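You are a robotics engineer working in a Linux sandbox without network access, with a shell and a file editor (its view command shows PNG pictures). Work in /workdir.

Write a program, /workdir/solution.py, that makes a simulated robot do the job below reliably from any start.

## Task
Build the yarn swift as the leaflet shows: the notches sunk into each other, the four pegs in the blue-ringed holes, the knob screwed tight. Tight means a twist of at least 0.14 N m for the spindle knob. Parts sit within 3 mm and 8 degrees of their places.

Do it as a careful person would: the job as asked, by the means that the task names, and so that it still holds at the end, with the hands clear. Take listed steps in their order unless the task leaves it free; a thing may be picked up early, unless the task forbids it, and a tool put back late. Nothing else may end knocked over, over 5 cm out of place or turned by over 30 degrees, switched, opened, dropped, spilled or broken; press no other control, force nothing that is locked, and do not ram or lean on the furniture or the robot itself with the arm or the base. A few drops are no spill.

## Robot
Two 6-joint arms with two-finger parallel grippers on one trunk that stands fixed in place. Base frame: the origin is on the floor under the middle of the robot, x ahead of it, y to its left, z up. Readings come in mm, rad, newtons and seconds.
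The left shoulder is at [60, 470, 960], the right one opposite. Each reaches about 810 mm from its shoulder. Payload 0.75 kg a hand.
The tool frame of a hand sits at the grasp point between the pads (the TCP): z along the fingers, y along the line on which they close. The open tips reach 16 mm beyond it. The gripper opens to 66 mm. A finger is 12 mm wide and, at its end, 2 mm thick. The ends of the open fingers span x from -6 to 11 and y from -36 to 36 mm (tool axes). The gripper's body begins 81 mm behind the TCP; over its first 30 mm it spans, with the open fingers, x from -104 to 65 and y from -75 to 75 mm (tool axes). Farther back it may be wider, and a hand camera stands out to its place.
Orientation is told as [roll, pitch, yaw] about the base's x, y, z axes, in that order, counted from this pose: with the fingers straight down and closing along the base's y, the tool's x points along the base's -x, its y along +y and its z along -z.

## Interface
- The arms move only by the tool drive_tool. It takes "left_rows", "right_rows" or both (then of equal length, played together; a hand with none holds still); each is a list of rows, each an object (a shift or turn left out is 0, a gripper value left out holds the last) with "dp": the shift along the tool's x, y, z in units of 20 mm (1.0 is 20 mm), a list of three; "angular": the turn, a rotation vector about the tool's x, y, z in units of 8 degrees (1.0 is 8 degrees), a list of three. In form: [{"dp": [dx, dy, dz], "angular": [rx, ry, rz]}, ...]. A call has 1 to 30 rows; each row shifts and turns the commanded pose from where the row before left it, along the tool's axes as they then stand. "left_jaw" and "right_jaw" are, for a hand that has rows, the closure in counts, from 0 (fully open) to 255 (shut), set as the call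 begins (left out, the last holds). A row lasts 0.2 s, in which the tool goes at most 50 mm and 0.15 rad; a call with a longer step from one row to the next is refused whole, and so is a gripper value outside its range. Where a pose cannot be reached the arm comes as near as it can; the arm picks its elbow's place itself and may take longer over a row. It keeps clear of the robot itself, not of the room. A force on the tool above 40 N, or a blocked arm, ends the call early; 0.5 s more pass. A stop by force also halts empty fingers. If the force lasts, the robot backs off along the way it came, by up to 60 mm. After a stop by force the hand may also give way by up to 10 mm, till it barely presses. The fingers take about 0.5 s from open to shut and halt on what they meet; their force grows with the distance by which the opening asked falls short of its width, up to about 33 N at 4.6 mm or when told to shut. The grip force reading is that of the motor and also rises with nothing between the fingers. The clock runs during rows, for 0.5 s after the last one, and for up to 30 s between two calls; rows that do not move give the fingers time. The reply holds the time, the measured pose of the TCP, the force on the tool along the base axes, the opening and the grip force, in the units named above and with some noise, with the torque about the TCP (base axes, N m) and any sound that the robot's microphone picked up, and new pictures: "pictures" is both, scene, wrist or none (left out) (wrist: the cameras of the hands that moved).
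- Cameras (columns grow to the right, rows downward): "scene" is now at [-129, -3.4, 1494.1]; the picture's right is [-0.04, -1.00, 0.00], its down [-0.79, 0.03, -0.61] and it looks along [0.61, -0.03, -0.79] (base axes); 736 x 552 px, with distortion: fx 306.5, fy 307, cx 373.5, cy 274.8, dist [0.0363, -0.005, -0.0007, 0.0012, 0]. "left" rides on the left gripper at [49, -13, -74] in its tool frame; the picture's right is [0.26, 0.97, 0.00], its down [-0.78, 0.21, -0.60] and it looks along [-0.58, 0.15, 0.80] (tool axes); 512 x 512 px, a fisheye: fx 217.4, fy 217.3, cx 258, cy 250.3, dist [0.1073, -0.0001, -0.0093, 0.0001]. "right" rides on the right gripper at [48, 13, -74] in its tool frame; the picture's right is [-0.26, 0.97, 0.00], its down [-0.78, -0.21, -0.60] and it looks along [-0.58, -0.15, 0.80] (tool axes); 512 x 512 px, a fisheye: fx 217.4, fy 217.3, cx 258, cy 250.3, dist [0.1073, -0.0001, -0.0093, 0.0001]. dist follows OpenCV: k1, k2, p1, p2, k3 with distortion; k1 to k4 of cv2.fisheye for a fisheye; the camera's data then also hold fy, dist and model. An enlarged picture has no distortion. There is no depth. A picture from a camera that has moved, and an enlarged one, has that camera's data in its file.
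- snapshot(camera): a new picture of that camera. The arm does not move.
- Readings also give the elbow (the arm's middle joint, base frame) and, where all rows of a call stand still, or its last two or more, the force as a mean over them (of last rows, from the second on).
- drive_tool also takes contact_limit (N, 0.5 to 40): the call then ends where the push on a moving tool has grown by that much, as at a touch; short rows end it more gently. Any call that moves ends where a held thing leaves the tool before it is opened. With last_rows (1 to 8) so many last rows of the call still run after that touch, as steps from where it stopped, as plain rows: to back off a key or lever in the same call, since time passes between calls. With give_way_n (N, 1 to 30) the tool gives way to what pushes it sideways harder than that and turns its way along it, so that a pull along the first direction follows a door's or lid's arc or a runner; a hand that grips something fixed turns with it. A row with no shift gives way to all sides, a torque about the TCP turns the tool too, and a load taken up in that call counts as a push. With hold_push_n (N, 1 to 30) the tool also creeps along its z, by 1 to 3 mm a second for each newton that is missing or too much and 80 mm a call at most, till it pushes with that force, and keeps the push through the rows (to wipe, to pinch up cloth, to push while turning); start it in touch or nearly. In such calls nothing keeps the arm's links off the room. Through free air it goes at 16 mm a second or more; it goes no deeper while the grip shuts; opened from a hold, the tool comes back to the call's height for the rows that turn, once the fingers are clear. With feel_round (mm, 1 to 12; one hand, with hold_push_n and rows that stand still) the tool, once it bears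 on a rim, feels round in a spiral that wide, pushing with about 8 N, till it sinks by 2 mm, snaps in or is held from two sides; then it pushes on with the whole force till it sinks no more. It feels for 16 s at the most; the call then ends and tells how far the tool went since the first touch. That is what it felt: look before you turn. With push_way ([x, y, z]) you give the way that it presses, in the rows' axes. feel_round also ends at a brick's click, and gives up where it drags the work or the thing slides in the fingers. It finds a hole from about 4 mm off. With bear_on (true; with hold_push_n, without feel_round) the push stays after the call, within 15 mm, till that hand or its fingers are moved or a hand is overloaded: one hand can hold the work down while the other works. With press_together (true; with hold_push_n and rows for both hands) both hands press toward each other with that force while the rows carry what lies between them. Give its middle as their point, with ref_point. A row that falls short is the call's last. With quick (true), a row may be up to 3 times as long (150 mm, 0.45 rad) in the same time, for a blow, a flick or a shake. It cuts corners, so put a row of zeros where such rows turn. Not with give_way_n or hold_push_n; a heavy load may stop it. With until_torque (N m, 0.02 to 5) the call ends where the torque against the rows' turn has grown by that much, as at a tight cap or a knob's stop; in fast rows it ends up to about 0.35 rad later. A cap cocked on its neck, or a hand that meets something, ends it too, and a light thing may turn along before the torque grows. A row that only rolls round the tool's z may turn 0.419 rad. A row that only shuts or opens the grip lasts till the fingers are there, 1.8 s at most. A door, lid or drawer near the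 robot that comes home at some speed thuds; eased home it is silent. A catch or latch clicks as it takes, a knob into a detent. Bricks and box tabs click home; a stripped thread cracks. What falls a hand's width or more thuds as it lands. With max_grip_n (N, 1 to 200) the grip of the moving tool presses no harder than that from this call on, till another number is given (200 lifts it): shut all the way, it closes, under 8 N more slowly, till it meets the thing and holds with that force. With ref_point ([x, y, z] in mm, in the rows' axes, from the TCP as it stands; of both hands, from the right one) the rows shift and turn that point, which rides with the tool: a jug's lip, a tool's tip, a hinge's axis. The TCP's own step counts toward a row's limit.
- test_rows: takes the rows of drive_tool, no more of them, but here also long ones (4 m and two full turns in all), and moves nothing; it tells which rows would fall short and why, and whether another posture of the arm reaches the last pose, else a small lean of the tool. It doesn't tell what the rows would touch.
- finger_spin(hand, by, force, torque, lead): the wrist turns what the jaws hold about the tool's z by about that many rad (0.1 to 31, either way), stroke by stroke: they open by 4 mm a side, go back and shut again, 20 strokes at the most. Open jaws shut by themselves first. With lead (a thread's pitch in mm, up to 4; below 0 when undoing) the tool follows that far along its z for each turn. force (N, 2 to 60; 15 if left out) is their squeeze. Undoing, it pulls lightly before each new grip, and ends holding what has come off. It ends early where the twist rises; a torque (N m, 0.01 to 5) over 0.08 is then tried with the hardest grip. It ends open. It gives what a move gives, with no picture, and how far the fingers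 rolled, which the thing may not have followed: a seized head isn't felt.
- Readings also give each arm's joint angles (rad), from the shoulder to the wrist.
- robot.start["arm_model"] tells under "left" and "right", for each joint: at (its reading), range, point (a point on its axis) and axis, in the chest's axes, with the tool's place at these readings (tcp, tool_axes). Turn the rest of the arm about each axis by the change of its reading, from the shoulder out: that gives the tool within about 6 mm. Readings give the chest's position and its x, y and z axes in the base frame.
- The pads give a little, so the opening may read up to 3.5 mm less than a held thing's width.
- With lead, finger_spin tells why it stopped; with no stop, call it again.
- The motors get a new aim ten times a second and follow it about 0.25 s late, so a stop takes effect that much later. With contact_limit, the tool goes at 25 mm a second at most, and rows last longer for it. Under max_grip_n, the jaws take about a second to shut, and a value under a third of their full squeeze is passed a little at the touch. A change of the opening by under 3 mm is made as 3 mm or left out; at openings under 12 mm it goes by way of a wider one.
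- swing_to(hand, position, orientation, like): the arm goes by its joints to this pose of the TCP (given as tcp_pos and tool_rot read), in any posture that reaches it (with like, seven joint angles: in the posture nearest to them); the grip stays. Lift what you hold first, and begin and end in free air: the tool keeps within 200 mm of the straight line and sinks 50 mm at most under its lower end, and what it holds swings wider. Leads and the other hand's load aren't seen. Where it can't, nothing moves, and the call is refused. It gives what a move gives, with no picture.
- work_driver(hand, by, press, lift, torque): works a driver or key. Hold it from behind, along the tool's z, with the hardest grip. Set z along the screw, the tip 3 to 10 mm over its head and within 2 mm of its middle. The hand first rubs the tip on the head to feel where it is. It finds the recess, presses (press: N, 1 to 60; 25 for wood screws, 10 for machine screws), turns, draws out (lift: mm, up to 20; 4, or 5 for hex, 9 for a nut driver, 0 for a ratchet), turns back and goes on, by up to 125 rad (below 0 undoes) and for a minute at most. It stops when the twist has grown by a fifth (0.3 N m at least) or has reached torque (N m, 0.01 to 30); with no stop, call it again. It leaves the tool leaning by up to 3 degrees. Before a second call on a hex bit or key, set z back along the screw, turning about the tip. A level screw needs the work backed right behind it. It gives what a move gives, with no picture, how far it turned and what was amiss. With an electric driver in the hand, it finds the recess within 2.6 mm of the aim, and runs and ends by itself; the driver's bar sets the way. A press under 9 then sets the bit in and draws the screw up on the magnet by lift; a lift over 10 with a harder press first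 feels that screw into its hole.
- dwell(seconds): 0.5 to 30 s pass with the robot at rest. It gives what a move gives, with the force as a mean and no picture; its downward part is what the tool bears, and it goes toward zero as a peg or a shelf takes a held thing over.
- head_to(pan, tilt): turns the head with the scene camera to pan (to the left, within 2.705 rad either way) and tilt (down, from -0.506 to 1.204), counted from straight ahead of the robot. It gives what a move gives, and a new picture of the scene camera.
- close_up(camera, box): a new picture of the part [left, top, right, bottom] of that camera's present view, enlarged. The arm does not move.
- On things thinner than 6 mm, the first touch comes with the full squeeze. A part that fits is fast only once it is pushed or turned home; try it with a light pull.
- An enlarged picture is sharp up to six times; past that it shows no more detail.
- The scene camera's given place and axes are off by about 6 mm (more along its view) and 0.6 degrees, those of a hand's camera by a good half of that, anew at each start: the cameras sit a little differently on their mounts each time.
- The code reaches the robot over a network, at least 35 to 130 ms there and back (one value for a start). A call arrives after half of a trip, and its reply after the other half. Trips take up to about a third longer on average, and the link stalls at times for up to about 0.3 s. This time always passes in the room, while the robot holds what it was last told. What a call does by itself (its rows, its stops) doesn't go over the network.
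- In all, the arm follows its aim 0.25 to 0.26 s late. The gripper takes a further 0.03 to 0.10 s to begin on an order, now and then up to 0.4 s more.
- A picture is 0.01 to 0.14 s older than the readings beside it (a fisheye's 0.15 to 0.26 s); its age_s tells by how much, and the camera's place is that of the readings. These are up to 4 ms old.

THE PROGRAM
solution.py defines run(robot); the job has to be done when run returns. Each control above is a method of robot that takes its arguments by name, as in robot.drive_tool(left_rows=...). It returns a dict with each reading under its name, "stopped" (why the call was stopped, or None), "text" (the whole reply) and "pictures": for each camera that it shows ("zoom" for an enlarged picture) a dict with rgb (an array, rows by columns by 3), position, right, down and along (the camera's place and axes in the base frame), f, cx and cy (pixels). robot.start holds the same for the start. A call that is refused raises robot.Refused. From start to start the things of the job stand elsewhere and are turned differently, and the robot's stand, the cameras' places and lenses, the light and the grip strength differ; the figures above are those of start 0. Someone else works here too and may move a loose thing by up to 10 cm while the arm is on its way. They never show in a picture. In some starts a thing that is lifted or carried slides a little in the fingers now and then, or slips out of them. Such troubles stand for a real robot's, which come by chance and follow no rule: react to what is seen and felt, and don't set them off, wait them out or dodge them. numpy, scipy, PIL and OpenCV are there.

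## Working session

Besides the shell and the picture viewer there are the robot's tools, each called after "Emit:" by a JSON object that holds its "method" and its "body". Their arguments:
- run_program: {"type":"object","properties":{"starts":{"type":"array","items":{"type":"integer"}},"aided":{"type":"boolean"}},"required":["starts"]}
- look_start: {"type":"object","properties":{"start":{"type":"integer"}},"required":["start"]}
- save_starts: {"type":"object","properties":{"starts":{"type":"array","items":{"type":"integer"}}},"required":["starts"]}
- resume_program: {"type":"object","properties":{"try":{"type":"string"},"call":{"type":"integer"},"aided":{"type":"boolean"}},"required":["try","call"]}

Start 0 reads:
t: 0.0
left_tcp_pos: [332.2, 119.0, 1053.0]
left_tool_rot: [0.012, 0.01, -0.004]
left_wrist_force: [0.2, 0.4, 0.7]
left_moment: [0.02, 0.01, 0.01]
left_finger_gap: 66.0
left_grasp_force: 0.0
left_joint angles: [0.909, 0.311, 0.0, 1.176, 0.002, 1.672, 0.906]
left_elbow: [150.8, 353.0, 1227.1]
right_tcp_pos: [310.2, -731.9, 1020.8]
right_tool_rot: [0.019, 0.021, -0.003]
right_wrist_force: [0.8, 0.0, 0.3]
right_moment: [-0.03, 0.03, 0.0]
right_finger_gap: 66.0
right_grasp_force: 0.1
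right_joint angles: [-0.806, 0.037, 0.0, 1.658, -0.003, 1.475, -0.803]
right_elbow: [108.8, -521.1, 1258.0]
chest position: [-0.2, -0.0, 959.8]
chest axes: [[1.0, 0.0, 0.0], [0.0, 1.0, 0.0], [0.0, 0.0, 1.0]]
head pan, tilt: [-0.042, 0.918]
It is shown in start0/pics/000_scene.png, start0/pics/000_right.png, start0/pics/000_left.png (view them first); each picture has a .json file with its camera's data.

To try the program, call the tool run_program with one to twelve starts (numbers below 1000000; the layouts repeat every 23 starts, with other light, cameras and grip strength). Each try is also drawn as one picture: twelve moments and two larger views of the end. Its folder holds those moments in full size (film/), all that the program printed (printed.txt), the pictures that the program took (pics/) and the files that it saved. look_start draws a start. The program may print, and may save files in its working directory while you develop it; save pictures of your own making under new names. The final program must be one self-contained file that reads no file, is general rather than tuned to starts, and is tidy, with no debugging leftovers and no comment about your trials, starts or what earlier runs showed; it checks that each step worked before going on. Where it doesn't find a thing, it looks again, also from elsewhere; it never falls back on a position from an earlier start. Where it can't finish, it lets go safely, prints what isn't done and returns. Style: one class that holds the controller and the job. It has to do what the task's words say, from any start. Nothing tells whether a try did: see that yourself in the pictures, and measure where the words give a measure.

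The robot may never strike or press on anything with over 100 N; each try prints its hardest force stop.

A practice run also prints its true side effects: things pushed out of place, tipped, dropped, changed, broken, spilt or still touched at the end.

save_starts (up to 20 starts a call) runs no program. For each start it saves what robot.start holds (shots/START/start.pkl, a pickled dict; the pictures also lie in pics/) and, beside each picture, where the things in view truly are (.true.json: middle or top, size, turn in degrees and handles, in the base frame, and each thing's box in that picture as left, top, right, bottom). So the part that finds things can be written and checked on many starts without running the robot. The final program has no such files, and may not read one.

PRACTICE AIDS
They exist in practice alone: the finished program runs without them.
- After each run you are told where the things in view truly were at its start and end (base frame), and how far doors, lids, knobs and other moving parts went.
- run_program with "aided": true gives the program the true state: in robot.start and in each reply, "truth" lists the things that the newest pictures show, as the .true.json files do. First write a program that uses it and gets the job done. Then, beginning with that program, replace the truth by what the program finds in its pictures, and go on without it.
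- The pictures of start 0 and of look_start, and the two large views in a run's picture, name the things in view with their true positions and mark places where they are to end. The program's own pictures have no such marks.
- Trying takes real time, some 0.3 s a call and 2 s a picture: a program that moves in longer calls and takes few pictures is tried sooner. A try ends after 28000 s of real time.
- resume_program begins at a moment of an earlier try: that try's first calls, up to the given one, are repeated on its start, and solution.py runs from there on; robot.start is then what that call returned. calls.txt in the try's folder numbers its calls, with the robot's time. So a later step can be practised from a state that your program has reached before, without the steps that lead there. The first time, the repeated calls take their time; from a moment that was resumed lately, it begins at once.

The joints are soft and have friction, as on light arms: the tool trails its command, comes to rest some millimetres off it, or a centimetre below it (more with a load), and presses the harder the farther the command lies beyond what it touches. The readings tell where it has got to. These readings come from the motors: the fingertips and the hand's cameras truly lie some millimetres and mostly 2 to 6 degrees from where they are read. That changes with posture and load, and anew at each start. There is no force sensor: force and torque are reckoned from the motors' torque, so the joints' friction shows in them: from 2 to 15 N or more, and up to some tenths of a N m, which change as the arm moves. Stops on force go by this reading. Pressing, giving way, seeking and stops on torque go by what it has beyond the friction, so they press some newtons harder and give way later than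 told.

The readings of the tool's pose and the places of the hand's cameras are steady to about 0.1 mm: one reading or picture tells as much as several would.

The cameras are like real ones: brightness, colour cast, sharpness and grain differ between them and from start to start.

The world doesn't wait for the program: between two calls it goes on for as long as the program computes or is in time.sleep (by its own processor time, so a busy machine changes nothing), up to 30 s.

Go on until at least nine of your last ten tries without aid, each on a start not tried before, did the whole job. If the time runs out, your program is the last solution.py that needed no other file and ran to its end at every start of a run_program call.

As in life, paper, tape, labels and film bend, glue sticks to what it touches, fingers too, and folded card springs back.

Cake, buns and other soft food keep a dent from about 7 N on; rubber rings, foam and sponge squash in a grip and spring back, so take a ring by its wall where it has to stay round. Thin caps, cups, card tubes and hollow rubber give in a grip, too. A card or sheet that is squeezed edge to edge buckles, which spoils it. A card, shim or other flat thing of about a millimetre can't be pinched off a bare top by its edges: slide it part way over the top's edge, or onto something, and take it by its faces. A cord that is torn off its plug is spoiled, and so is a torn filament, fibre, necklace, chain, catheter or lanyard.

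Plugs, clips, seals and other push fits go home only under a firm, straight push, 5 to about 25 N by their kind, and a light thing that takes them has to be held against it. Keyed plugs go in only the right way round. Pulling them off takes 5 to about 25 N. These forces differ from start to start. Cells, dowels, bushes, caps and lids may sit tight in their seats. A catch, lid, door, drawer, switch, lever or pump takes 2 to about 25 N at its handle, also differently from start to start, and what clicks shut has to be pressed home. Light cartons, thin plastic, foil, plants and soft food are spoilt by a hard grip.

```bash
cd /workdir; ls -laR . | head -60; cat start0/pics/*.json; nproc; free -g; python3 -c "import cv2, scipy, numpy; print(cv2.__version__, scipy.__version__, numpy.__version__)"
```

```text
.:
total 16
drwxr-xr-x  4 agent agent 4096 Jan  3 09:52 .
drwxr-xr-x 22 root  root  4096 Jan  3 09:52 ..
drwxr-xr-x  2 agent agent 4096 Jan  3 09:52 pics
drwxr-xr-x  3 agent agent 4096 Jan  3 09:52 start0

./pics:
total 8
drwxr-xr-x 2 agent agent 4096 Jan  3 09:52 .
drwxr-xr-x 4 agent agent 4096 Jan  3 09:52 ..

./start0:
total 12
drwxr-xr-x 3 agent agent 4096 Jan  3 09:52 .
drwxr-xr-x 4 agent agent 4096 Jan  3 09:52 ..
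drwxr-xr-x 2 agent agent 4096 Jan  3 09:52 pics

./start0/pics:
total 1184
drwxr-xr-x 2 agent agent   4096 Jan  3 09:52 .
drwxr-xr-x 3 agent agent   4096 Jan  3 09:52 ..
-rw-r--r-- 1 agent agent    272 Jan  1  1970 000_left.json
-rw-r--r-- 1 agent agent 294447 Jan  1  1970 000_left.png
-rw-r--r-- 1 agent agent    275 Jan  1  1970 000_right.json
-rw-r--r-- 1 agent agent 390263 Jan  1  1970 000_right.png
-rw-r--r-- 1 agent agent    273 Jan  1  1970 000_scene.json
-rw-r--r-- 1 agent agent 502008 Jan  1  1970 000_scene.png
{"position": [284.0, 105.8, 1126.6], "right": [-0.251, 0.9679, 0.0149], "down": [0.7838, 0.1942, 0.5899], "along": [0.5681, 0.1598, -0.8073], "f": 217.4, "cx": 258.0, "cy": 250.3, "fy": 217.3, "dist": [0.1073, -0.0001, -0.0093, 0.0001], "model": "fisheye", "age_s": 0.204}{"position": [263.5, -719.4, 1096.7], "right": [0.2618, 0.9651, 0.0128], "down": [0.7879, -0.2214, 0.5746], "along": [0.5573, -0.1404, -0.8184], "f": 217.4, "cx": 258.0, "cy": 250.3, "fy": 217.3, "dist": [0.1073, -0.0001, -0.0093, 0.0001], "model": "fisheye", "age_s": 0.163}{"position": [-129.0, -3.4, 1494.1], "right": [-0.0427, -0.9991, 0.0], "down": [-0.7932, 0.0339, -0.608], "along": [0.6074, -0.026, -0.7939], "f": 306.5, "cx": 373.5, "cy": 274.8, "fy": 307.0, "dist": [0.0363, -0.005, -0.0007, 0.0012, 0], "model": "radial", "age_s": 0.052}2
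               total        used        free      shared  buff/cache   available
Mem:               3           0           3           0           0           3
Swap:              0           0           0
4.12.0 1.16.1 2.3.5
```

View /workdir/start0/pics/000_scene.png

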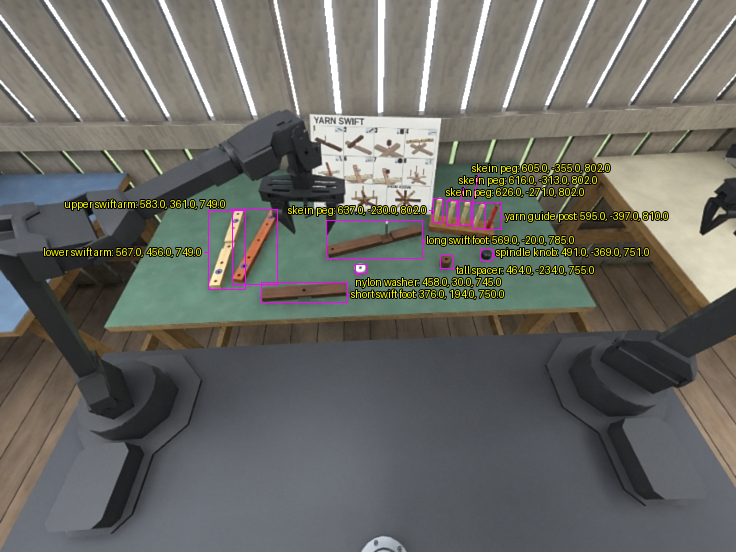

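View /workdir/start0/pics/000_right.png

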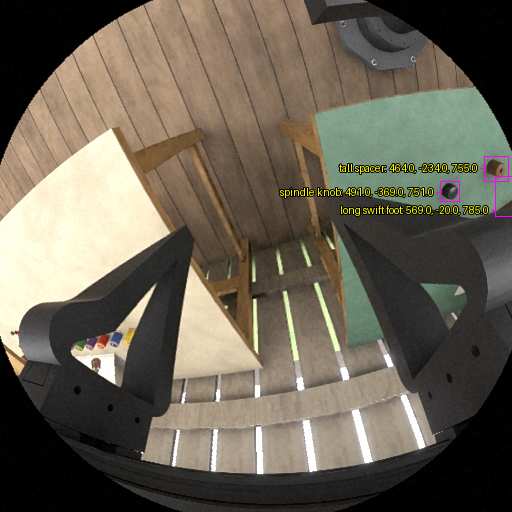

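View /workdir/start0/pics/000_left.png

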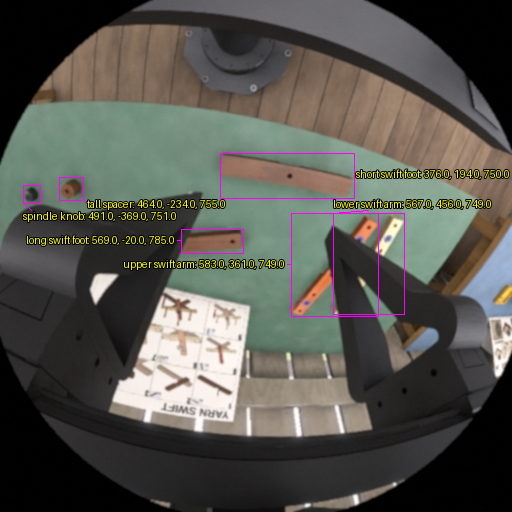

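Emit:
{"method": "save_starts", "body": {"starts": [0,1,2,3,4,5,6,7,8,9,10,11,12,13,14,15,16,17,18,19]}}

```text
shots/0: start.pkl, pics/000_scene.true.json, pics/000_right.true.json, pics/000_left.true.json
shots/1: start.pkl, pics/000_scene.true.json, pics/000_right.true.json, pics/000_left.true.json
shots/2: start.pkl, pics/000_scene.true.json, pics/000_right.true.json, pics/000_left.true.json
shots/3: start.pkl, pics/000_scene.true.json, pics/000_right.true.json, pics/000_left.true.json
shots/4: start.pkl, pics/000_scene.true.json, pics/000_right.true.json, pics/000_left.true.json
shots/5: start.pkl, pics/000_scene.true.json, pics/000_right.true.json, pics/000_left.true.json
shots/6: start.pkl, pics/000_scene.true.json, pics/000_right.true.json, pics/000_left.true.json
shots/7: start.pkl, pics/000_scene.true.json, pics/000_right.true.json, pics/000_left.true.json
shots/8: start.pkl, pics/000_scene.true.json, pics/000_right.true.json, pics/000_left.true.json
shots/9: start.pkl, pics/000_scene.true.json, pics/000_right.true.json, pics/000_left.true.json
shots/10: start.pkl, pics/000_scene.true.json, pics/000_right.true.json, pics/000_left.true.json
shots/11: start.pkl, pics/000_scene.true.json, pics/000_right.true.json, pics/000_left.true.json
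shots/12: start.pkl, pics/000_scene.true.json, pics/000_right.true.json, pics/000_left.true.json
shots/13: start.pkl, pics/000_scene.true.json, pics/000_right.true.json, pics/000_left.true.json
shots/14: start.pkl, pics/000_scene.true.json, pics/000_right.true.json, pics/000_left.true.json
shots/15: start.pkl, pics/000_scene.true.json, pics/000_right.true.json, pics/000_left.true.json
shots/16: start.pkl, pics/000_scene.true.json, pics/000_right.true.json, pics/000_left.true.json
shots/17: start.pkl, pics/000_scene.true.json, pics/000_right.true.json, pics/000_left.true.json
shots/18: start.pkl, pics/000_scene.true.json, pics/000_right.true.json, pics/000_left.true.json
shots/19: start.pkl, pics/000_scene.true.json, pics/000_right.true.json, pics/000_left.true.json
```

```bash
cd /workdir; cat > solution.py <<'EOF'
import numpy as np, pickle
from PIL import Image
def run(robot):
    s = robot.start
    for k,v in s.items():
        if k!='pictures': print(k, v)
    r = robot.drive_tool(left_rows=[{"dp":[0,2,0]}]*6)
    print(r['text'])
    print({k:v for k,v in r.items() if k not in('text','pictures')})
    for box in ([305,105,445,215],[305,110,375,165],[370,110,445,165],[305,155,375,215],[370,155,445,215],[200,200,300,295],[250,240,380,310],[320,200,430,280],[420,185,520,275]):
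        r = robot.close_up(camera='scene', box=box)
        print(r['text'])
        z=r['pictures']['zoom']
        print({k:v for k,v in z.items() if k!='rgb'}, z['rgb'].shape)
EOF
```

```text
(no output)
```

Emit:
{"method": "run_program", "body": {"starts": [0], "aided": true}}

```text
start 0: the program ran to its end; ended at 3 s after 10 calls; force stops 0; side effects: none; picture: runs/002_start0/film.png
truly, at the start (base frame, mm): long swift foot middle [569.0, -20.0, 785.0], turned 106.0 degrees; short swift foot middle [376.0, 194.0, 750.0], turned 92.0 degrees; tall spacer middle [464.0, -234.0, 755.0], turned -120.0 degrees; lower swift arm middle [567.0, 456.0, 749.0], turned 180.0 degrees; upper swift arm middle [583.0, 361.0, 749.0], turned -13.0 degrees; nylon washer middle [458.0, 30.0, 745.0], turned 166.0 degrees; skein peg middle [637.0, -230.0, 802.0], turned -104.0 degrees; skein peg middle [626.0, -271.0, 802.0], turned -104.0 degrees; skein peg middle [616.0, -313.0, 802.0], turned -104.0 degrees; skein peg middle [605.0, -355.0, 802.0], turned -104.0 degrees; yarn guide post middle [595.0, -397.0, 810.0], turned -104.0 degrees; spindle knob middle [491.0, -369.0, 751.0], turned -67.0 degrees
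truly, at the end (base frame, mm): long swift foot middle [569.0, -20.0, 785.0], turned 106.0 degrees; short swift foot middle [376.0, 194.0, 750.0], turned 92.0 degrees; tall spacer middle [464.0, -234.0, 755.0], turned -120.0 degrees; lower swift arm middle [567.0, 456.0, 749.0], turned 180.0 degrees; upper swift arm middle [583.0, 361.0, 749.0], turned -13.0 degrees; nylon washer middle [458.0, 30.0, 745.0], turned 166.0 degrees; skein peg middle [637.0, -230.0, 802.0], turned -104.0 degrees; skein peg middle [626.0, -271.0, 802.0], turned -104.0 degrees; skein peg middle [616.0, -313.0, 802.0], turned -104.0 degrees; skein peg middle [605.0, -355.0, 802.0], turned -104.0 degrees; yarn guide post middle [595.0, -397.0, 810.0], turned -104.0 degrees; spindle knob middle [491.0, -369.0, 751.0], turned -67.0 degrees
  0.0339, -0.608 ]), 'along': array([ 0.6074, -0.0259, -0.7939]), 'f': 1559.9, 'cx': 360.6, 'cy': 852.8, 'age_s': 0.046} (550, 736, 3)
10.23 times; it has an f, cx and cy of its own
{'position': array([-129. ,   -3.4, 1494.1]), 'right': array([-0.0427, -0.9991,  0.    ]), 'down': array([-0.7932,  0.0339, -0.608 ]), 'along': array([ 0.6074, -0.0259, -0.794 ]), 'f': 3136.0, 'cx': 709.3, 'cy': 1664.9, 'age_s': 0.036} (550, 736, 3)
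9.88 times; it has an f, cx and cy of its own
{'position': array([-129. ,   -3.4, 1494.1]), 'right': array([-0.0427, -0.9991,  0.    ]), 'down': array([-0.7932,  0.0339, -0.608 ]), 'along': array([ 0.6074, -0.026 , -0.7939]), 'f': 3027.9, 'cx': 35.2, 'cy': 1616.2, 'age_s': 0.026} (550, 736, 3)
9.27 times; it has an f, cx and cy of its own
{'position': array([-129. ,   -3.4, 1494.1]), 'right': array([-0.0427, -0.9991,  0.    ]), 'down': array([-0.7932,  0.0339, -0.608 ]), 'along': array([ 0.6074, -0.026 , -0.7939]), 'f': 2842.6, 'cx': 677.7, 'cy': 1102.1, 'age_s': 0.049} (550, 736, 3)
9.26 times; it has an f, cx and cy of its own
{'position': array([-129. ,   -3.4, 1494.1]), 'right': array([-0.0427, -0.9991,  0.    ]), 'down': array([-0.7932,  0.0339, -0.608 ]), 'along': array([ 0.6074, -0.026 , -0.7939]), 'f': 2838.7, 'cx': 54.9, 'cy': 1100.7, 'age_s': 0.039} (550, 736, 3)
5.82 times; it has an f, cx and cy of its own
{'position': array([-129. ,   -3.4, 1494.1]), 'right': array([-0.0427, -0.9991,  0.    ]), 'down': array([-0.7932,  0.0339, -0.608 ]), 'along': array([ 0.6074, -0.026 , -0.7939]), 'f': 1785.3, 'cx': 1081.9, 'cy': 432.9, 'age_s': 0.029} (550, 736, 3)
5.68 times; it has an f, cx and cy of its own
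{'position': array([-129. ,   -3.4, 1494.1]), 'right': array([-0.0427, -0.9991,  0.    ]), 'down': array([-0.7932,  0.0339, -0.608 ]), 'along': array([ 0.6074, -0.026 , -0.7939]), 'f': 1742.2, 'cx': 698.9, 'cy': 274.0, 'age_s': 0.053} (550, 736, 3)
6.70 times; it has an f, cx and cy of its own
{'position': array([-129. ,   -3.4, 1494.1]), 'right': array([-0.0427, -0.9991,  0.    ]), 'down': array([-0.7932,  0.0339, -0.608 ]), 'along': array([ 0.6074, -0.026 , -0.7939]), 'f': 2052.9, 'cx': 358.1, 'cy': 507.3, 'age_s': 0.043} (550, 736, 3)
6.16 times; it has an f, cx and cy of its own
{'position': array([-129. ,   -3.4, 1494.1]), 'right': array([-0.0427, -0.9991,  0.    ]), 'down': array([-0.7932,  0.0339, -0.608 ]), 'along': array([ 0.6074, -0.026 , -0.7939]), 'f': 1886.6, 'cx': -221.1, 'cy': 548.9, 'age_s': 0.043} (550, 736, 3)
```

```bash
cd /workdir; ls -R runs/002_start0; head -c 7000 runs/002_start0/printed.txt; cat shots/0/pics/000_scene.true.json; cat runs/002_start0/calls.txt
```

```text
runs/002_start0:
calls.txt
film
film.png
pics
printed.txt
solution.py

runs/002_start0/film:
00_0s.png
01_0s.png
02_0s.png
03_0s.png
04_0s.png
05_0s.png
06_3s.png
07_3s.png
08_3s.png
09_3s.png
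10_3s.png
11_3s.png

runs/002_start0/pics:
000_left.json
000_left.png
000_right.json
000_right.png
000_scene.json
000_scene.png
002_zoom.json
002_zoom.png
003_zoom.json
003_zoom.png
004_zoom.json
004_zoom.png
005_zoom.json
005_zoom.png
006_zoom.json
006_zoom.png
007_zoom.json
007_zoom.png
008_zoom.json
008_zoom.png
009_zoom.json
009_zoom.png
010_zoom.json
010_zoom.png
stopped None
text t: 0.0
left_tcp_pos: [332.2, 119.0, 1053.0]
left_tool_rot: [0.012, 0.01, -0.004]
left_wrist_force: [0.2, 0.4, 0.7]
left_moment: [0.02, 0.01, 0.01]
left_finger_gap: 66.0
left_grasp_force: 0.0
left_joint angles: [0.909, 0.311, 0.0, 1.176, 0.002, 1.672, 0.906]
left_elbow: [150.8, 353.0, 1227.1]
right_tcp_pos: [310.2, -731.9, 1020.8]
right_tool_rot: [0.019, 0.021, -0.003]
right_wrist_force: [0.8, 0.0, 0.3]
right_moment: [-0.03, 0.03, 0.0]
right_finger_gap: 66.0
right_grasp_force: 0.1
right_joint angles: [-0.806, 0.037, 0.0, 1.658, -0.003, 1.475, -0.803]
right_elbow: [108.8, -521.1, 1258.0]
chest position: [-0.2, -0.0, 959.8]
chest axes: [[1.0, 0.0, 0.0], [0.0, 1.0, 0.0], [0.0, 0.0, 1.0]]
head pan, tilt: [-0.042, 0.918]
t 0.0
left_tcp_pos [332.2, 119.0, 1053.0]
left_tool_rot [0.012, 0.01, -0.004]
left_wrist_force [0.2, 0.4, 0.7]
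left_moment [0.02, 0.01, 0.01]
left_finger_gap 66.0
left_grasp_force 0.0
left_joint angles [0.909, 0.311, 0.0, 1.176, 0.002, 1.672, 0.906]
left_elbow [150.8, 353.0, 1227.1]
right_tcp_pos [310.2, -731.9, 1020.8]
right_tool_rot [0.019, 0.021, -0.003]
right_wrist_force [0.8, 0.0, 0.3]
right_moment [-0.03, 0.03, 0.0]
right_finger_gap 66.0
right_grasp_force 0.1
right_joint angles [-0.806, 0.037, 0.0, 1.658, -0.003, 1.475, -0.803]
right_elbow [108.8, -521.1, 1258.0]
chest position [-0.2, -0.0, 959.8]
chest axes [[1.0, 0.0, 0.0], [0.0, 1.0, 0.0], [0.0, 0.0, 1.0]]
head pan, tilt [-0.042, 0.918]
truth [{'name': 'long swift foot', 'centre': [569.0, -20.0, 785.0], 'size': [320.0, 36.0, 90.0], 'yaw': 106.0, 'tilt': 0, 'foot_top_z': [740.0, 830.0]}, {'name': 'short swift foot', 'centre': [376.0, 194.0, 750.0], 'size': [240.0, 36.0, 20.0], 'yaw': 92.0, 'tilt': 0, 'foot_top_z': [740.0, 760.0]}, {'name': 'tall spacer', 'centre': [464.0, -234.0, 755.0], 'size': [34.0, 34.0, 30.0], 'yaw': -120.0, 'tilt': 0, 'foot_top_z': [740.0, 770.0]}, {'name': 'lower swift arm', 'centre': [567.0, 456.0, 749.0], 'size': [320.0, 30.0, 18.0], 'yaw': 180.0, 'tilt': 0, 'foot_top_z': [740.0, 758.0]}, {'name': 'upper swift arm', 'centre': [583.0, 361.0, 749.0], 'size': [320.0, 30.0, 18.0], 'yaw': -13.0, 'tilt': 0, 'foot_top_z': [740.0, 758.0]}, {'name': 'nylon washer', 'centre': [458.0, 30.0, 745.0], 'size': [32.0, 32.0, 10.0], 'yaw': 166.0, 'tilt': 0, 'foot_top_z': [740.0, 750.0]}, {'name': 'skein peg', 'centre': [637.0, -230.0, 802.0], 'size': [17.0, 17.0, 109.0], 'yaw': -104.0, 'tilt': 0, 'foot_top_z': [748.0, 857.0]}, {'name': 'skein peg', 'centre': [626.0, -271.0, 802.0], 'size': [17.0, 17.0, 109.0], 'yaw': -104.0, 'tilt': 0, 'foot_top_z': [748.0, 857.0]}, {'name': 'skein peg', 'centre': [616.0, -313.0,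 802.0], 'size': [17.0, 17.0, 109.0], 'yaw': -104.0, 'tilt': 0, 'foot_top_z': [748.0, 857.0]}, {'name': 'skein peg', 'centre': [605.0, -355.0, 802.0], 'size': [17.0, 17.0, 109.0], 'yaw': -104.0, 'tilt': 0, 'foot_top_z': [748.0, 857.0]}, {'name': 'yarn guide post', 'centre': [595.0, -397.0, 810.0], 'size': [19.0, 14.0, 124.0], 'yaw': -104.0, 'tilt': 0, 'foot_top_z': [748.0, 872.0]}, {'name': 'spindle knob', 'centre': [491.0, -369.0, 751.0], 'size': [32.0, 32.0, 22.0], 'yaw': -67.0, 'tilt': 0, 'foot_top_z': [740.0, 762.0]}]
arm_model {'left': {'at': [0.91019, 0.31102, 0.00017, 1.17583, 0.00192, 1.67115, 0.90635], 'range': [[-3.05433, 3.05433], [-1.81514, 1.22173], [0.0, 0.0], [0.03491, 3.10669], [-3.05433, 3.05433], [-1.8326, 2.19911], [-3.05433, 3.05433]], 'point': [[60.0, 470.0, -48.1], [60.0, 470.0, 0.0], [60.0, 470.0, 0.0], [151.1, 352.7, 267.4], [273.4, 195.4, 284.1], [334.6, 116.7, 292.5], [333.4, 117.9, 187.8]], 'axis': [[0.0, 0.0, -1.0], [0.7896, 0.6137, 0.0], [0.0, 0.0, 0.0], [0.7896, 0.6137, 0.0], [-0.6115, 0.7868, -0.0838], [0.7897, 0.6135, -0.0019], [0.0116, -0.0119, 0.9999]], 'slides': [False, False, False, False, False, False, False], 'tcp': [332.3, 119.1, 92.8], 'tool_axes': [[-0.9999, 0.0031, 0.0109], [0.0033, 0.9999, 0.0118], [-0.0108, 0.0119, -0.9999]]}, 'right': {'at': [-0.80687, 0.03648, 0.0, 1.65859, -0.00332, 1.4755, -0.80355], 'range': [[-3.05433, 3.05433], [-1.81514, 1.22173], [0.0, 0.0], [0.03491, 3.10669], [-3.05433, 3.05433], [-1.8326, 2.19911], [-3.05433, 3.05433]], 'point': [[60.0, -470.0, -48.0], [60.0, -470.0, 0.0], [60.0, -470.0, 0.0], [108.7, -520.9, 297.6], [246.0, -664.2, 272.8], [314.7, -735.9, 260.4], [312.3, -733.9, 155.7]], 'axis': [[0.0, 0.0, 1.0], [0.7222, 0.6917, 0.0], [0.0, 0.0, 0.0], [0.7222, 0.6917, 0.0], [0.6864, -0.7166, -0.124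], [0.7219, 0.692, -0.0033], [-0.0225, 0.0187, -0.9996]], 'slides': [False, False, False, False, False, False, False], 'tcp': [310.2, -732.1, 60.8], 'tool_axes': [[-0.9998, 0.0037, 0.0218], [0.0041, 0.9998, 0.0186], [-0.0217, 0.0187, -0.9996]]}}
t: 1.8
left_tcp_pos: [332.0, 359.3, 1056.2]
left_tool_rot: [0.005, 0.012, -0.002]
left_wrist_force: [2.0, -0.8, 1.5]
left_moment: [0.03, 0.07, -0.01]
left_finger_gap: 66.0
left_grasp_force: 0.1
left_joint angles: [0.386, -0.208, 0.0, 1.812, 0.0, 1.552, 0.384]
left_elbow: [56.9, 471.1, 1265.9]
right_tcp_pos: [309.8, -731.5, 1020.8]
right_tool_rot: [0.021, 0.024, -0.004]
right_wrist_force: [-1.2, 1.5, -0.2]
right_moment: [-0.06, -0.05, -0.04]
right_finger_gap: 66.0
right_grasp_force: 0.0
right_joint angles: [-0.806, 0.037, 0.0, 1.658, -0.003, 1.478, -0.803]
right_elbow: [108.8, -521.1, 1258.0]
left joints allow a turn about the tool's z of: [3.316, -2.618]
chest position: [-0.2, -0.0, 959.8]
chest axes: [[1.0, 0.0, 0.0], [0.0, 1.0, 0.0], [0.0, 0.0, 1.0]]
head pan, tilt: [-0.042, 0.918]
{'stopped': None, 't': 1.8, 'left_tcp_pos': [332.0, 359.3, 1056.2], 'left_tool_rot': [0.005, 0.012, -0.002], 'left_wrist_force': [2.0, -0.8, 1.5], 'left_moment': [0.03, 0.07, -0.01], 'left_finger_gap': 66.0, 'left_grasp_force': 0.1, 'left_joint angles': [0.386, -0.208, 0.0, 1.812, 0.0, 1.552, 0.384], 'left_elbow': [56.9, 471.1, 1265.9], 'right_tcp_pos': [309.8, -731.5, 1020.8], 'right_tool_rot': [0.021, 0.024, -0.004], 'right_wrist_force': [-1.2, 1.5, -0.2], 'right_moment': [-0.06, -0.05, -0.04], 'right_finger_gap': 66.0, 'right_grasp_force': 0.0, 'right_joint angles': [-0.806, 0.037, 0.0, 1.658, -0.003, 1.478, -0.803], 'right_elbow': [108.8, -521.1, 1258.0], "left joints allow a turn about the tool's z of": [3.316, -2.618], 'chest position': [-0.2,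 -0.0, 959.8], 'chest axes': [[1.0, 0.0, 0.0], [0.0, 1.0, 0.0], [0.0, 0.0, 1.0]], 'head pan, tilt': [-0.042, 0.918], 'truth': [{'name': 'long swift foot', 'centre': [569.0, -20.0, 785.0], 'size': [320.0, 36.0, 90.0], 'yaw': 106.0, 'tilt': 0, 'foot_top_z': [740.0, 830.0]}, {'name': 'short swift foot', 'centre': [376.0, 194.0, 750.0], 'size': [240.0, 36.0, 20.0], 'yaw': 92.0, 'tilt': 0, 'foot_top_z': [740.0, 760.0]}, {'name': 'tall spacer', 'centre': [464.0, -234.0, 755.0], 'size': [34.0, 34.0, 30.0], 'yaw': -120.0, 'tilt': 0, 'foot_top_z': [740.0, 770.0]}, {'name': 'lower swift arm', 'centre': [567.0, 456.0, 749.0], 'size': [320.0, 30.0, 18.0], 'yaw': 180.0, 'tilt': 0, 'foot_top_z': [740.0, 758.0]}, {'name': 'upper swift arm', 'centre'{"time_s": 0.0, "things": [{"name": "long swift foot", "centre": [569.0, -20.0, 785.0], "size": [320.0, 36.0, 90.0], "yaw": 106.0, "tilt": 0, "foot_top_z": [740.0, 830.0], "box": [326, 220, 422, 258]}, {"name": "short swift foot", "centre": [376.0, 194.0, 750.0], "size": [240.0, 36.0, 20.0], "yaw": 92.0, "tilt": 0, "foot_top_z": [740.0, 760.0], "box": [261, 282, 347, 302]}, {"name": "tall spacer", "centre": [464.0, -234.0, 755.0], "size": [34.0, 34.0, 30.0], "yaw": -120.0, "tilt": 0, "foot_top_z": [740.0, 770.0], "box": [440, 255, 452, 268]}, {"name": "lower swift arm", "centre": [567.0, 456.0, 749.0], "size": [320.0, 30.0, 18.0], "yaw": 180.0, "tilt": 0, "foot_top_z": [740.0, 758.0], "box": [208, 210, 245, 289]}, {"name": "upper swift arm", "centre": [583.0, 361.0, 749.0], "size": [320.0, 30.0, 18.0], "yaw": -13.0, "tilt": 0, "foot_top_z": [740.0, 758.0], "box": [232, 209, 277, 284]}, {"name": "nylon washer", "centre": [458.0, 30.0, 745.0], "size": [32.0, 32.0, 10.0], "yaw": 166.0, "tilt": 0, "foot_top_z": [740.0, 750.0], "box": [355, 264,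 366, 273]}, {"name": "skein peg", "centre": [637.0, -230.0, 802.0], "size": [17.0, 17.0, 109.0], "yaw": -104.0, "tilt": 0, "foot_top_z": [748.0, 857.0], "box": [433, 198, 442, 222]}, {"name": "skein peg", "centre": [626.0, -271.0, 802.0], "size": [17.0, 17.0, 109.0], "yaw": -104.0, "tilt": 0, "foot_top_z": [748.0, 857.0], "box": [446, 200, 457, 224]}, {"name": "skein peg", "centre": [616.0, -313.0, 802.0], "size": [17.0, 17.0, 109.0], "yaw": -104.0, "tilt": 0, "foot_top_z": [748.0, 857.0], "box": [459, 201, 470, 225]}, {"name": "skein peg", "centre": [605.0, -355.0, 802.0], "size": [17.0, 17.0, 109.0], "yaw": -104.0, "tilt": 0, "foot_top_z": [748.0, 857.0], "box": [472, 203, 485, 228]}, {"name": "yarn guide post", "centre": [595.0, -397.0, 810.0], "size": [19.0, 14.0, 124.0], "yaw": -104.0, "tilt": 0, "foot_top_z": [748.0, 872.0], "box": [485, 202, 501, 229]}, {"name": "spindle knob", "centre": [491.0, -369.0, 751.0], "size": [32.0, 32.0, 22.0], "yaw": -67.0, "tilt": 0, "foot_top_z": [740.0, 762.0], "box": [480, 249, 492, 260]}]}1 1.8 s drive_tool
2 1.9 s close_up
3 1.9 s close_up
4 2.0 s close_up
5 2.1 s close_up
6 2.2 s close_up
7 2.3 s close_up
8 2.4 s close_up
9 2.5 s close_up
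10 2.6 s close_up
```

View /workdir/runs/002_start0/film.png

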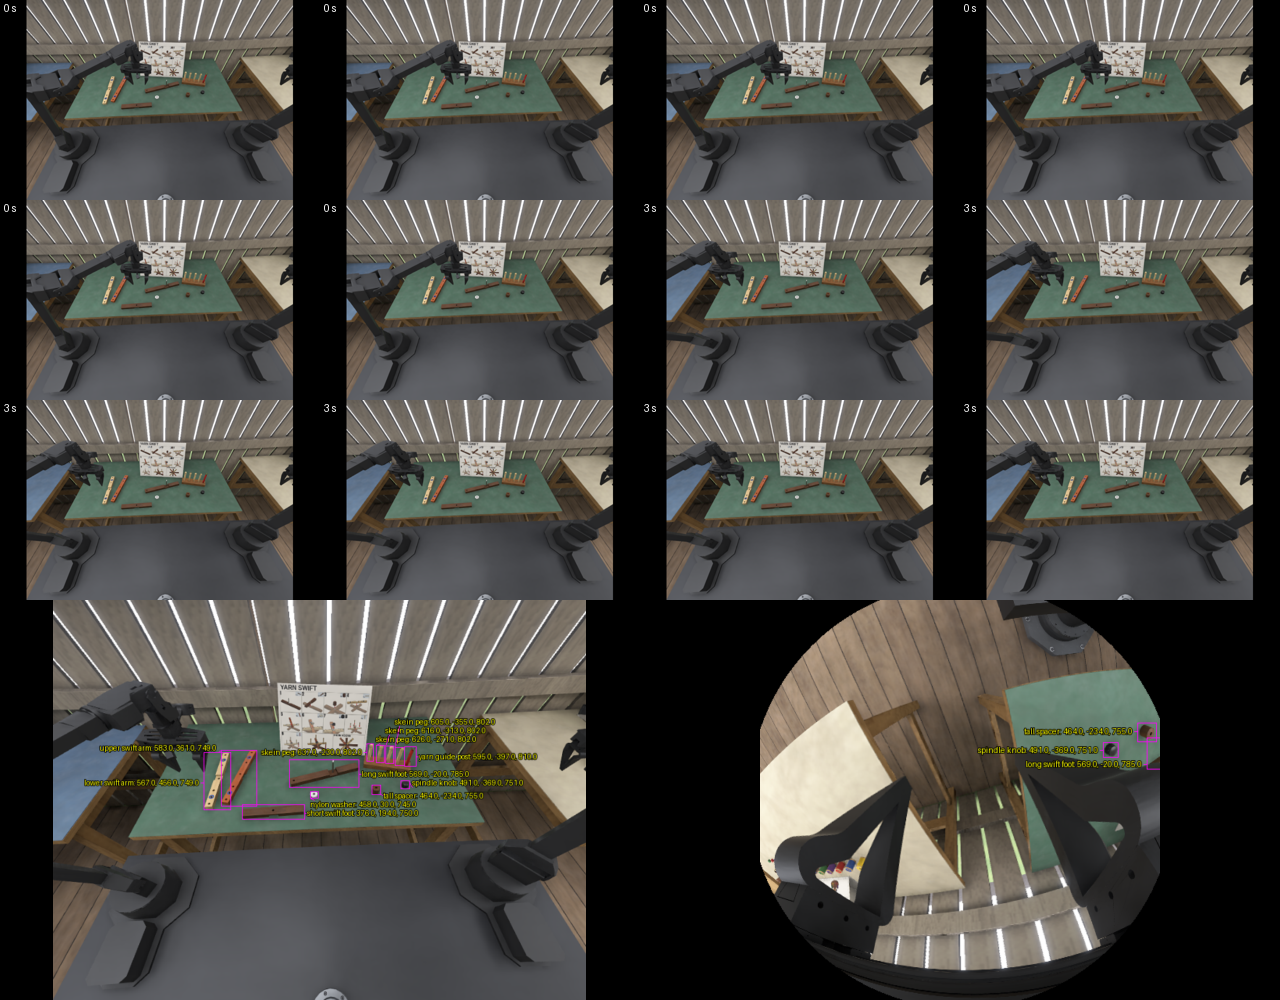

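View /workdir/runs/002_start0/pics/002_zoom.png

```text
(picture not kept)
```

View /workdir/runs/002_start0/pics/003_zoom.png

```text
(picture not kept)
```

View /workdir/runs/002_start0/pics/004_zoom.png

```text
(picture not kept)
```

View /workdir/runs/002_start0/pics/005_zoom.png

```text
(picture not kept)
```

View /workdir/runs/002_start0/pics/006_zoom.png

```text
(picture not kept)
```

View /workdir/runs/002_start0/pics/007_zoom.png

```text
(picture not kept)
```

View /workdir/runs/002_start0/pics/008_zoom.png

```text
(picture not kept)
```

View /workdir/runs/002_start0/pics/009_zoom.png

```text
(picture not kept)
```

View /workdir/runs/002_start0/pics/010_zoom.png

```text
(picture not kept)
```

```bash
cd /workdir; python3 - <<'EOF'
import json,pickle,numpy as np
from PIL import Image
ims=[]
for s in range(20):
    t=json.load(open(f'shots/{s}/pics/000_scene.true.json'))['things']
    st=pickle.load(open(f'shots/{s}/start.pkl','rb'))
    print(s, st['left_tcp_pos'], st['right_tcp_pos'], st['head pan, tilt'], st['pictures']['scene']['position'], st['chest position'])
    print('   ', '; '.join(f"{x['name'].replace('swift ','').replace('skein ','')} {[int(v) for v in x['centre']]} {int(x['yaw'])}" for x in t))
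    ims.append(st['pictures']['scene']['rgb'][90:350,130:620])
print({x['name']:x['size'] for x in t})
for k in range(2):
    rows=[np.hstack(ims[k*10+i:k*10+i+2]) for i in range(0,10,2)]
    Image.fromarray(np.vstack(rows)).save(f'pics/all{k}.png')
EOF
```

```text
0 [332.2, 119.0, 1053.0] [310.2, -731.9, 1020.8] [-0.042, 0.918] [-129.    -3.4 1494.1] [-0.2, -0.0, 959.8]
    long foot [569, -20, 785] 106; short foot [376, 194, 750] 92; tall spacer [464, -234, 755] -120; lower arm [567, 456, 749] 180; upper arm [583, 361, 749] -13; nylon washer [458, 30, 745] 166; peg [637, -230, 802] -104; peg [626, -271, 802] -104; peg [616, -313, 802] -104; peg [605, -355, 802] -104; yarn guide post [595, -397, 810] -104; spindle knob [491, -369, 751] -67
1 [347.9, 49.9, 978.1] [344.5, -284.2, 1085.9] [0.021, 0.991] [-133.7    1.5 1488.5] [-0.2, -0.1, 960.0]
    long foot [437, -93, 785] -14; short foot [452, 125, 750] -19; tall spacer [605, -222, 755] -146; lower arm [490, 446, 749] 125; upper arm [506, 270, 749] 1; nylon washer [367, -406, 745] 141; peg [601, -315, 802] -96; peg [597, -358, 802] -96; peg [593, -401, 802] -96; peg [588, -444, 802] -96; yarn guide post [584, -486, 810] -96; spindle knob [451, -378, 751] 118; peg block [593, -401, 752] -96
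2 [349.1, 38.8, 978.3] [333.2, -294.5, 1104.9] [-0.103, 0.833] [-124.5   -8.5 1500.9] [0.1, -0.0, 960.1]
    long foot [491, -63, 785] 71; short foot [443, 202, 750] -2; tall spacer [314, -446, 755] -122; lower arm [482, 313, 749] -12; upper arm [499, 464, 749] -1; nylon washer [370, -101, 745] 27; peg [498, -355, 802] -105; peg [487, -397, 802] -105; peg [476, -438, 802] -105; peg [465, -480, 802] -105; yarn guide post [454, -521, 810] -105; spindle knob [599, -351, 751] -156; peg block [476, -438, 752] -105
3 [310.1, 169.3, 1078.6] [374.7, -181.5, 979.6] [0.003, 0.785] [-1.215e+02  3.000e-01  1.505e+03] [-0.1, 0.0, 960.0]
    long foot [378, 71, 785] -109; short foot [414, 293, 750] -1; tall spacer [381, -306, 755] -40; lower arm [461, 376, 749] 169; upper arm [512, 553, 749] -178; nylon washer [618, 38, 745] -12; peg [485, -154, 802] -96; peg [481, -197, 802] -96; peg [476, -239, 802] -96; peg [471, -282, 802] -96; yarn guide post [466, -325, 810] -96; spindle knob [345, -371, 751] -32; peg block [476, -239, 752] -96
4 [336.1, 105.4, 979.4] [317.4, -727.1, 1059.5] [0.11, 0.82] [-123.6    9.2 1501.7] [-0.2, 0.2, 960.0]
    long foot [459, 68, 785] -99; short foot [555, -6, 750] -91; tall spacer [339, -359, 755] -54; lower arm [492, 419, 749] 173; upper arm [519, 289, 749] -2; nylon washer [528, -353, 745] 16; peg [625, -260, 802] -82; peg [631, -303, 802] -82; peg [637, -345, 802] -82; peg [643, -388, 802] -82; yarn guide post [649, -431, 810] -82; spindle knob [351, -213, 751] 109
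5 [292.8, 198.6, 1107.7] [340.9, -91.2, 1044.4] [0.145, 0.967] [-132.9   10.8 1490.2] [0.1, 0.1, 959.9]
    long foot [582, 237, 785] -171; short foot [425, 29, 750] 77; tall spacer [354, -373, 755] -103; lower arm [447, 459, 749] -177; upper arm [635, 361, 749] 178; nylon washer [592, 101, 745] -98; peg [592, -230, 802] -105; peg [580, -271, 802] -105; peg [569, -313, 802] -105; peg [557, -354, 802] -105; yarn guide post [546, -395, 810] -105; spindle knob [608, -110, 751] -166; peg block [569, -313, 752] -105
6 [346.1, 66.7, 978.6] [338.1, -245.6, 1052.6] [-0.044, 0.941] [-130.4   -3.3 1492.2] [0.0, 0.1, 960.1]
    long foot [429, -74, 785] -18; short foot [498, 34, 750] -3; tall spacer [291, -255, 755] 177; lower arm [548, 329, 749] -17; upper arm [431, 169, 749] -7; nylon washer [654, -590, 745] 134; peg [565, -302, 802] -109; peg [551, -343, 802] -109; peg [537, -384, 802] -109; peg [523, -424, 802] -109; yarn guide post [509, -465, 810] -109; spindle knob [346, -252, 751] -50; peg block [537, -384, 752] -109; leaflet [741, -92, 873] -89
7 [326.6, 133.3, 1051.0] [382.7, -164.4, 979.5] [0.04, 1.035] [-136.7    2.8 1485.3] [-0.0, -0.2, 960.1]
    long foot [509, 69, 785] 79; short foot [347, 84, 750] -95; tall spacer [530, -566, 755] 23; lower arm [481, 336, 749] -5; upper arm [442, 268, 749] 1; nylon washer [529, -128, 745] -24; peg [543, -288, 802] -77; peg [553, -330, 802] -77; peg [562, -372, 802] -77; peg [572, -414, 802] -77; yarn guide post [582, -456, 810] -77; spindle knob [595, -160, 751] 138; peg block [562, -372, 752] -77; leaflet [761, 16, 873] -83
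8 [311.8, 166.0, 1067.6] [388.0, -149.8, 978.9] [0.227, 0.78] [-123.5   19.2 1505.3] [-0.1, 0.1, 960.1]
    long foot [504, 73, 785] 26; short foot [543, 242, 750] 22; tall spacer [591, -383, 755] 108; lower arm [514, 497, 749] 173; upper arm [440, 392, 749] -13; nylon washer [450, -110, 745] 139; peg [469, -172, 802] -80; peg [477, -214, 802] -80; peg [485, -257, 802] -80; peg [493, -299, 802] -80; yarn guide post [500, -341, 810] -80; spindle knob [542, -100, 751] 134; peg block [485, -257, 752] -80
9 [323.5, 141.7, 1041.6] [355.6, -217.8, 1012.6] [0.188, 0.86] [-127.    15.3 1498.7] [0.2, 0.0, 959.9]
    long foot [409, -12, 785] -62; short foot [379, 274, 750] 172; tall spacer [365, -207, 755] 158; lower arm [324, 443, 749] 9; upper arm [377, 343, 749] 0; nylon washer [189, 25, 745] -109; peg [503, -207, 802] -68; peg [519, -247, 802] -68; peg [535, -287, 802] -68; peg [551, -327, 802] -68; yarn guide post [567, -367, 810] -68; spindle knob [313, -379, 751] -77; peg block [535, -287, 752] -68; leaflet [719, -38, 873] -89
10 [336.4, 106.2, 1044.1] [353.2, -222.8, 1061.7] [0.141, 0.78] [-122.1   12.  1505.4] [0.1, -0.1, 960.0]
    long foot [497, -104, 785] -92; short foot [378, -71, 750] -83; tall spacer [574, -135, 755] -155; lower arm [417, 396, 749] 24; upper arm [448, 208, 749] -2; nylon washer [525, -410, 745] -145; peg [601, -286, 802] -90; peg [601, -329, 802] -90; peg [601, -372, 802] -90; peg [600, -415, 802] -90; yarn guide post [600, -458, 810] -90; spindle knob [324, -295, 751] -129; peg block [601, -372, 752] -90
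11 [272.0, 97.7, 1062.3] [313.8, -161.5, 1044.1] [0.037, 0.951] [-131.     2.8 1491.5] [0.1, -0.1, 960.1]
    long foot [429, -93, 785] 180; short foot [483, 113, 750] 21; tall spacer [384, -203, 755] -95; lower arm [534, 469, 749] -25; upper arm [484, 306, 749] -170; nylon washer [282, 11, 745] -170; peg [577, -174, 802] -121; peg [555, -211, 802] -121; peg [533, -248, 802] -121; peg [510, -284, 802] -121; yarn guide post [488, -321, 810] -121; spindle knob [374, -431, 751] 52; peg block [533, -248, 752] -121
12 [346.8, 61.6, 1014.2] [385.9, -293.6, 1029.5] [0.023, 0.848] [-124.8    1.9 1499.6] [-0.3, -0.0, 960.0]
    long foot [529, -95, 785] 148; short foot [395, 106, 750] 153; tall spacer [336, -11, 755] -30; lower arm [471, 373, 749] -180; upper arm [439, 319, 749] 2; nylon washer [343, -221, 745] 112; peg [636, -284, 802] -126; peg [611, -319, 802] -126; peg [586, -354, 802] -126; peg [561, -389, 802] -126; yarn guide post [536, -424, 810] -126; spindle knob [318, -485, 751] 23; peg block [586, -354, 752] -126
13 [343.0, 78.5, 978.4] [370.1, -273.6, 1010.2] [-0.199, 1.049] [-138.9  -13.8 1484.5] [0.0, 0.0, 960.0]
    long foot [505, -80, 785] 59; short foot [401, 133, 750] 165; tall spacer [311, -195, 755] 73; lower arm [449, 360, 749] -14; upper arm [506, 213, 749] 1; nylon washer [536, -278, 745] -101; peg [574, -374, 802] -125; peg [549, -409, 802] -125; peg [524, -445, 802] -125; peg [499, -480, 802] -125; yarn guide post [474, -515, 810] -125; spindle knob [299, -311, 751] 61; peg block [524, -445, 752] -125
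14 [341.2, 87.8, 979.4] [312.9, -164.3, 1088.2] [0.026, 0.927] [-128.6    2.  1492.1] [-0.1, 0.0, 960.0]
    long foot [432, 10, 785] -162; short foot [416, 179, 750] -157; tall spacer [411, -329, 755] 155; lower arm [422, 477, 749] -154; upper arm [526, 325, 749] 3; nylon washer [587, -91, 745] -81; peg [522, -284, 802] -64; peg [542, -323, 802] -64; peg [561, -361, 802] -64; peg [580, -400, 802] -64; yarn guide post [599, -438, 810] -64; spindle knob [481, -105, 751] -54
15 [339.2, 95.0, 979.2] [356.3, -217.9, 1036.5] [-0.218, 0.887] [-129.   -17.3 1496.5] [0.3, 0.0, 960.0]
    long foot [404, -32, 785] 76; short foot [414, 182, 750] 5; tall spacer [337, -238, 755] 152; lower arm [457, 352, 749] -176; upper arm [459, 276, 749] 5; nylon washer [533, -164, 745] 4; peg [541, -224, 802] -87; peg [543, -267, 802] -87; peg [544, -310, 802] -87; peg [546, -353, 802] -87; yarn guide post [548, -396, 810] -87; spindle knob [449, -472, 751] -9; peg block [544, -310, 752] -87
16 [339.6, 94.6, 979.5] [353.2, -222.6, 1068.8] [-0.072, 0.939] [-130.3   -5.4 1492.4] [-0.1, 0.0, 959.7]
    long foot [460, -50, 785] -171; short foot [399, 166, 750] 174; tall spacer [298, -269, 755] 74; lower arm [563, 377, 749] 172; upper arm [554, 279, 749] -7; nylon washer [374, -281, 745] -170; peg [628, -303, 802] -110; peg [613, -344, 802] -110; peg [599, -384, 802] -110; peg [584, -424, 802] -110; yarn guide post [569, -465, 810] -110; spindle knob [490, -384, 751] -146; peg block [599, -384, 752] -110
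17 [349.1, 40.0, 978.5] [347.1, -316.2, 1029.0] [-0.061, 0.953] [-131.3   -4.6 1491.3] [-0.0, 0.1, 960.2]
    long foot [383, -294, 785] -109; short foot [380, 34, 750] -90; tall spacer [301, -48, 755] -78; lower arm [473, 449, 749] -148; upper arm [504, 289, 749] -4; nylon washer [568, -153, 745] 179; peg [522, -240, 802] -84; peg [527, -283, 802] -84; peg [532, -326, 802] -84; peg [537, -368, 802] -84; yarn guide post [542, -411, 810] -84; spindle knob [411, -532, 751] -43; peg block [532, -326, 752] -84; leaflet [725, 20, 873] -86
18 [341.5, 85.6, 978.7] [447.1, -297.5, 1000.9] [0.084, 0.663] [-116.4    7.6 1515.8] [0.1, -0.0, 960.1]
    long foot [532, -5, 785] 95; short foot [630, 17, 750] -106; tall spacer [614, -215, 755] 17; lower arm [599, 450, 749] 18; upper arm [538, 264, 749] 20; nylon washer [375, -158, 745] 136; peg [560, -279, 802] -75; peg [571, -321, 802] -75; peg [582, -362, 802] -75; peg [593, -404, 802] -75; yarn guide post [604, -446, 810] -75; spindle knob [486, -224, 751] 23; peg block [582, -362, 752] -75
19 [284.9, 39.5, 1061.4] [350.0, -228.0, 1080.1] [0.017, 0.787] [-1.2160e+02  1.5000e+00  1.5048e+03] [0.0, -0.1, 960.0]
    long foot [493, -112, 785] 84; short foot [432, 152, 750] 19; tall spacer [411, -176, 755] -119; lower arm [450, 383, 749] -30; upper arm [454, 252, 749] 0; nylon washer [295, -172, 745] -87; peg [615, -328, 802] -128; peg [589, -362, 802] -128; peg [563, -396, 802] -128; peg [536, -430, 802] -128; yarn guide post [510, -464, 810] -128; spindle knob [281, -445, 751] 116; peg block [563, -396, 752] -128
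{'long swift foot': [320.0, 36.0, 90.0], 'short swift foot': [240.0, 36.0, 20.0], 'tall spacer': [34.0, 34.0, 30.0], 'lower swift arm': [320.0, 30.0, 18.0], 'upper swift arm': [320.0, 30.0, 18.0], 'nylon washer': [32.0, 32.0, 10.0], 'skein peg': [17.0, 17.0, 109.0], 'yarn guide post': [19.0, 14.0, 124.0], 'spindle knob': [32.0, 32.0, 22.0], 'peg block': [210.0, 60.0, 24.0]}
```

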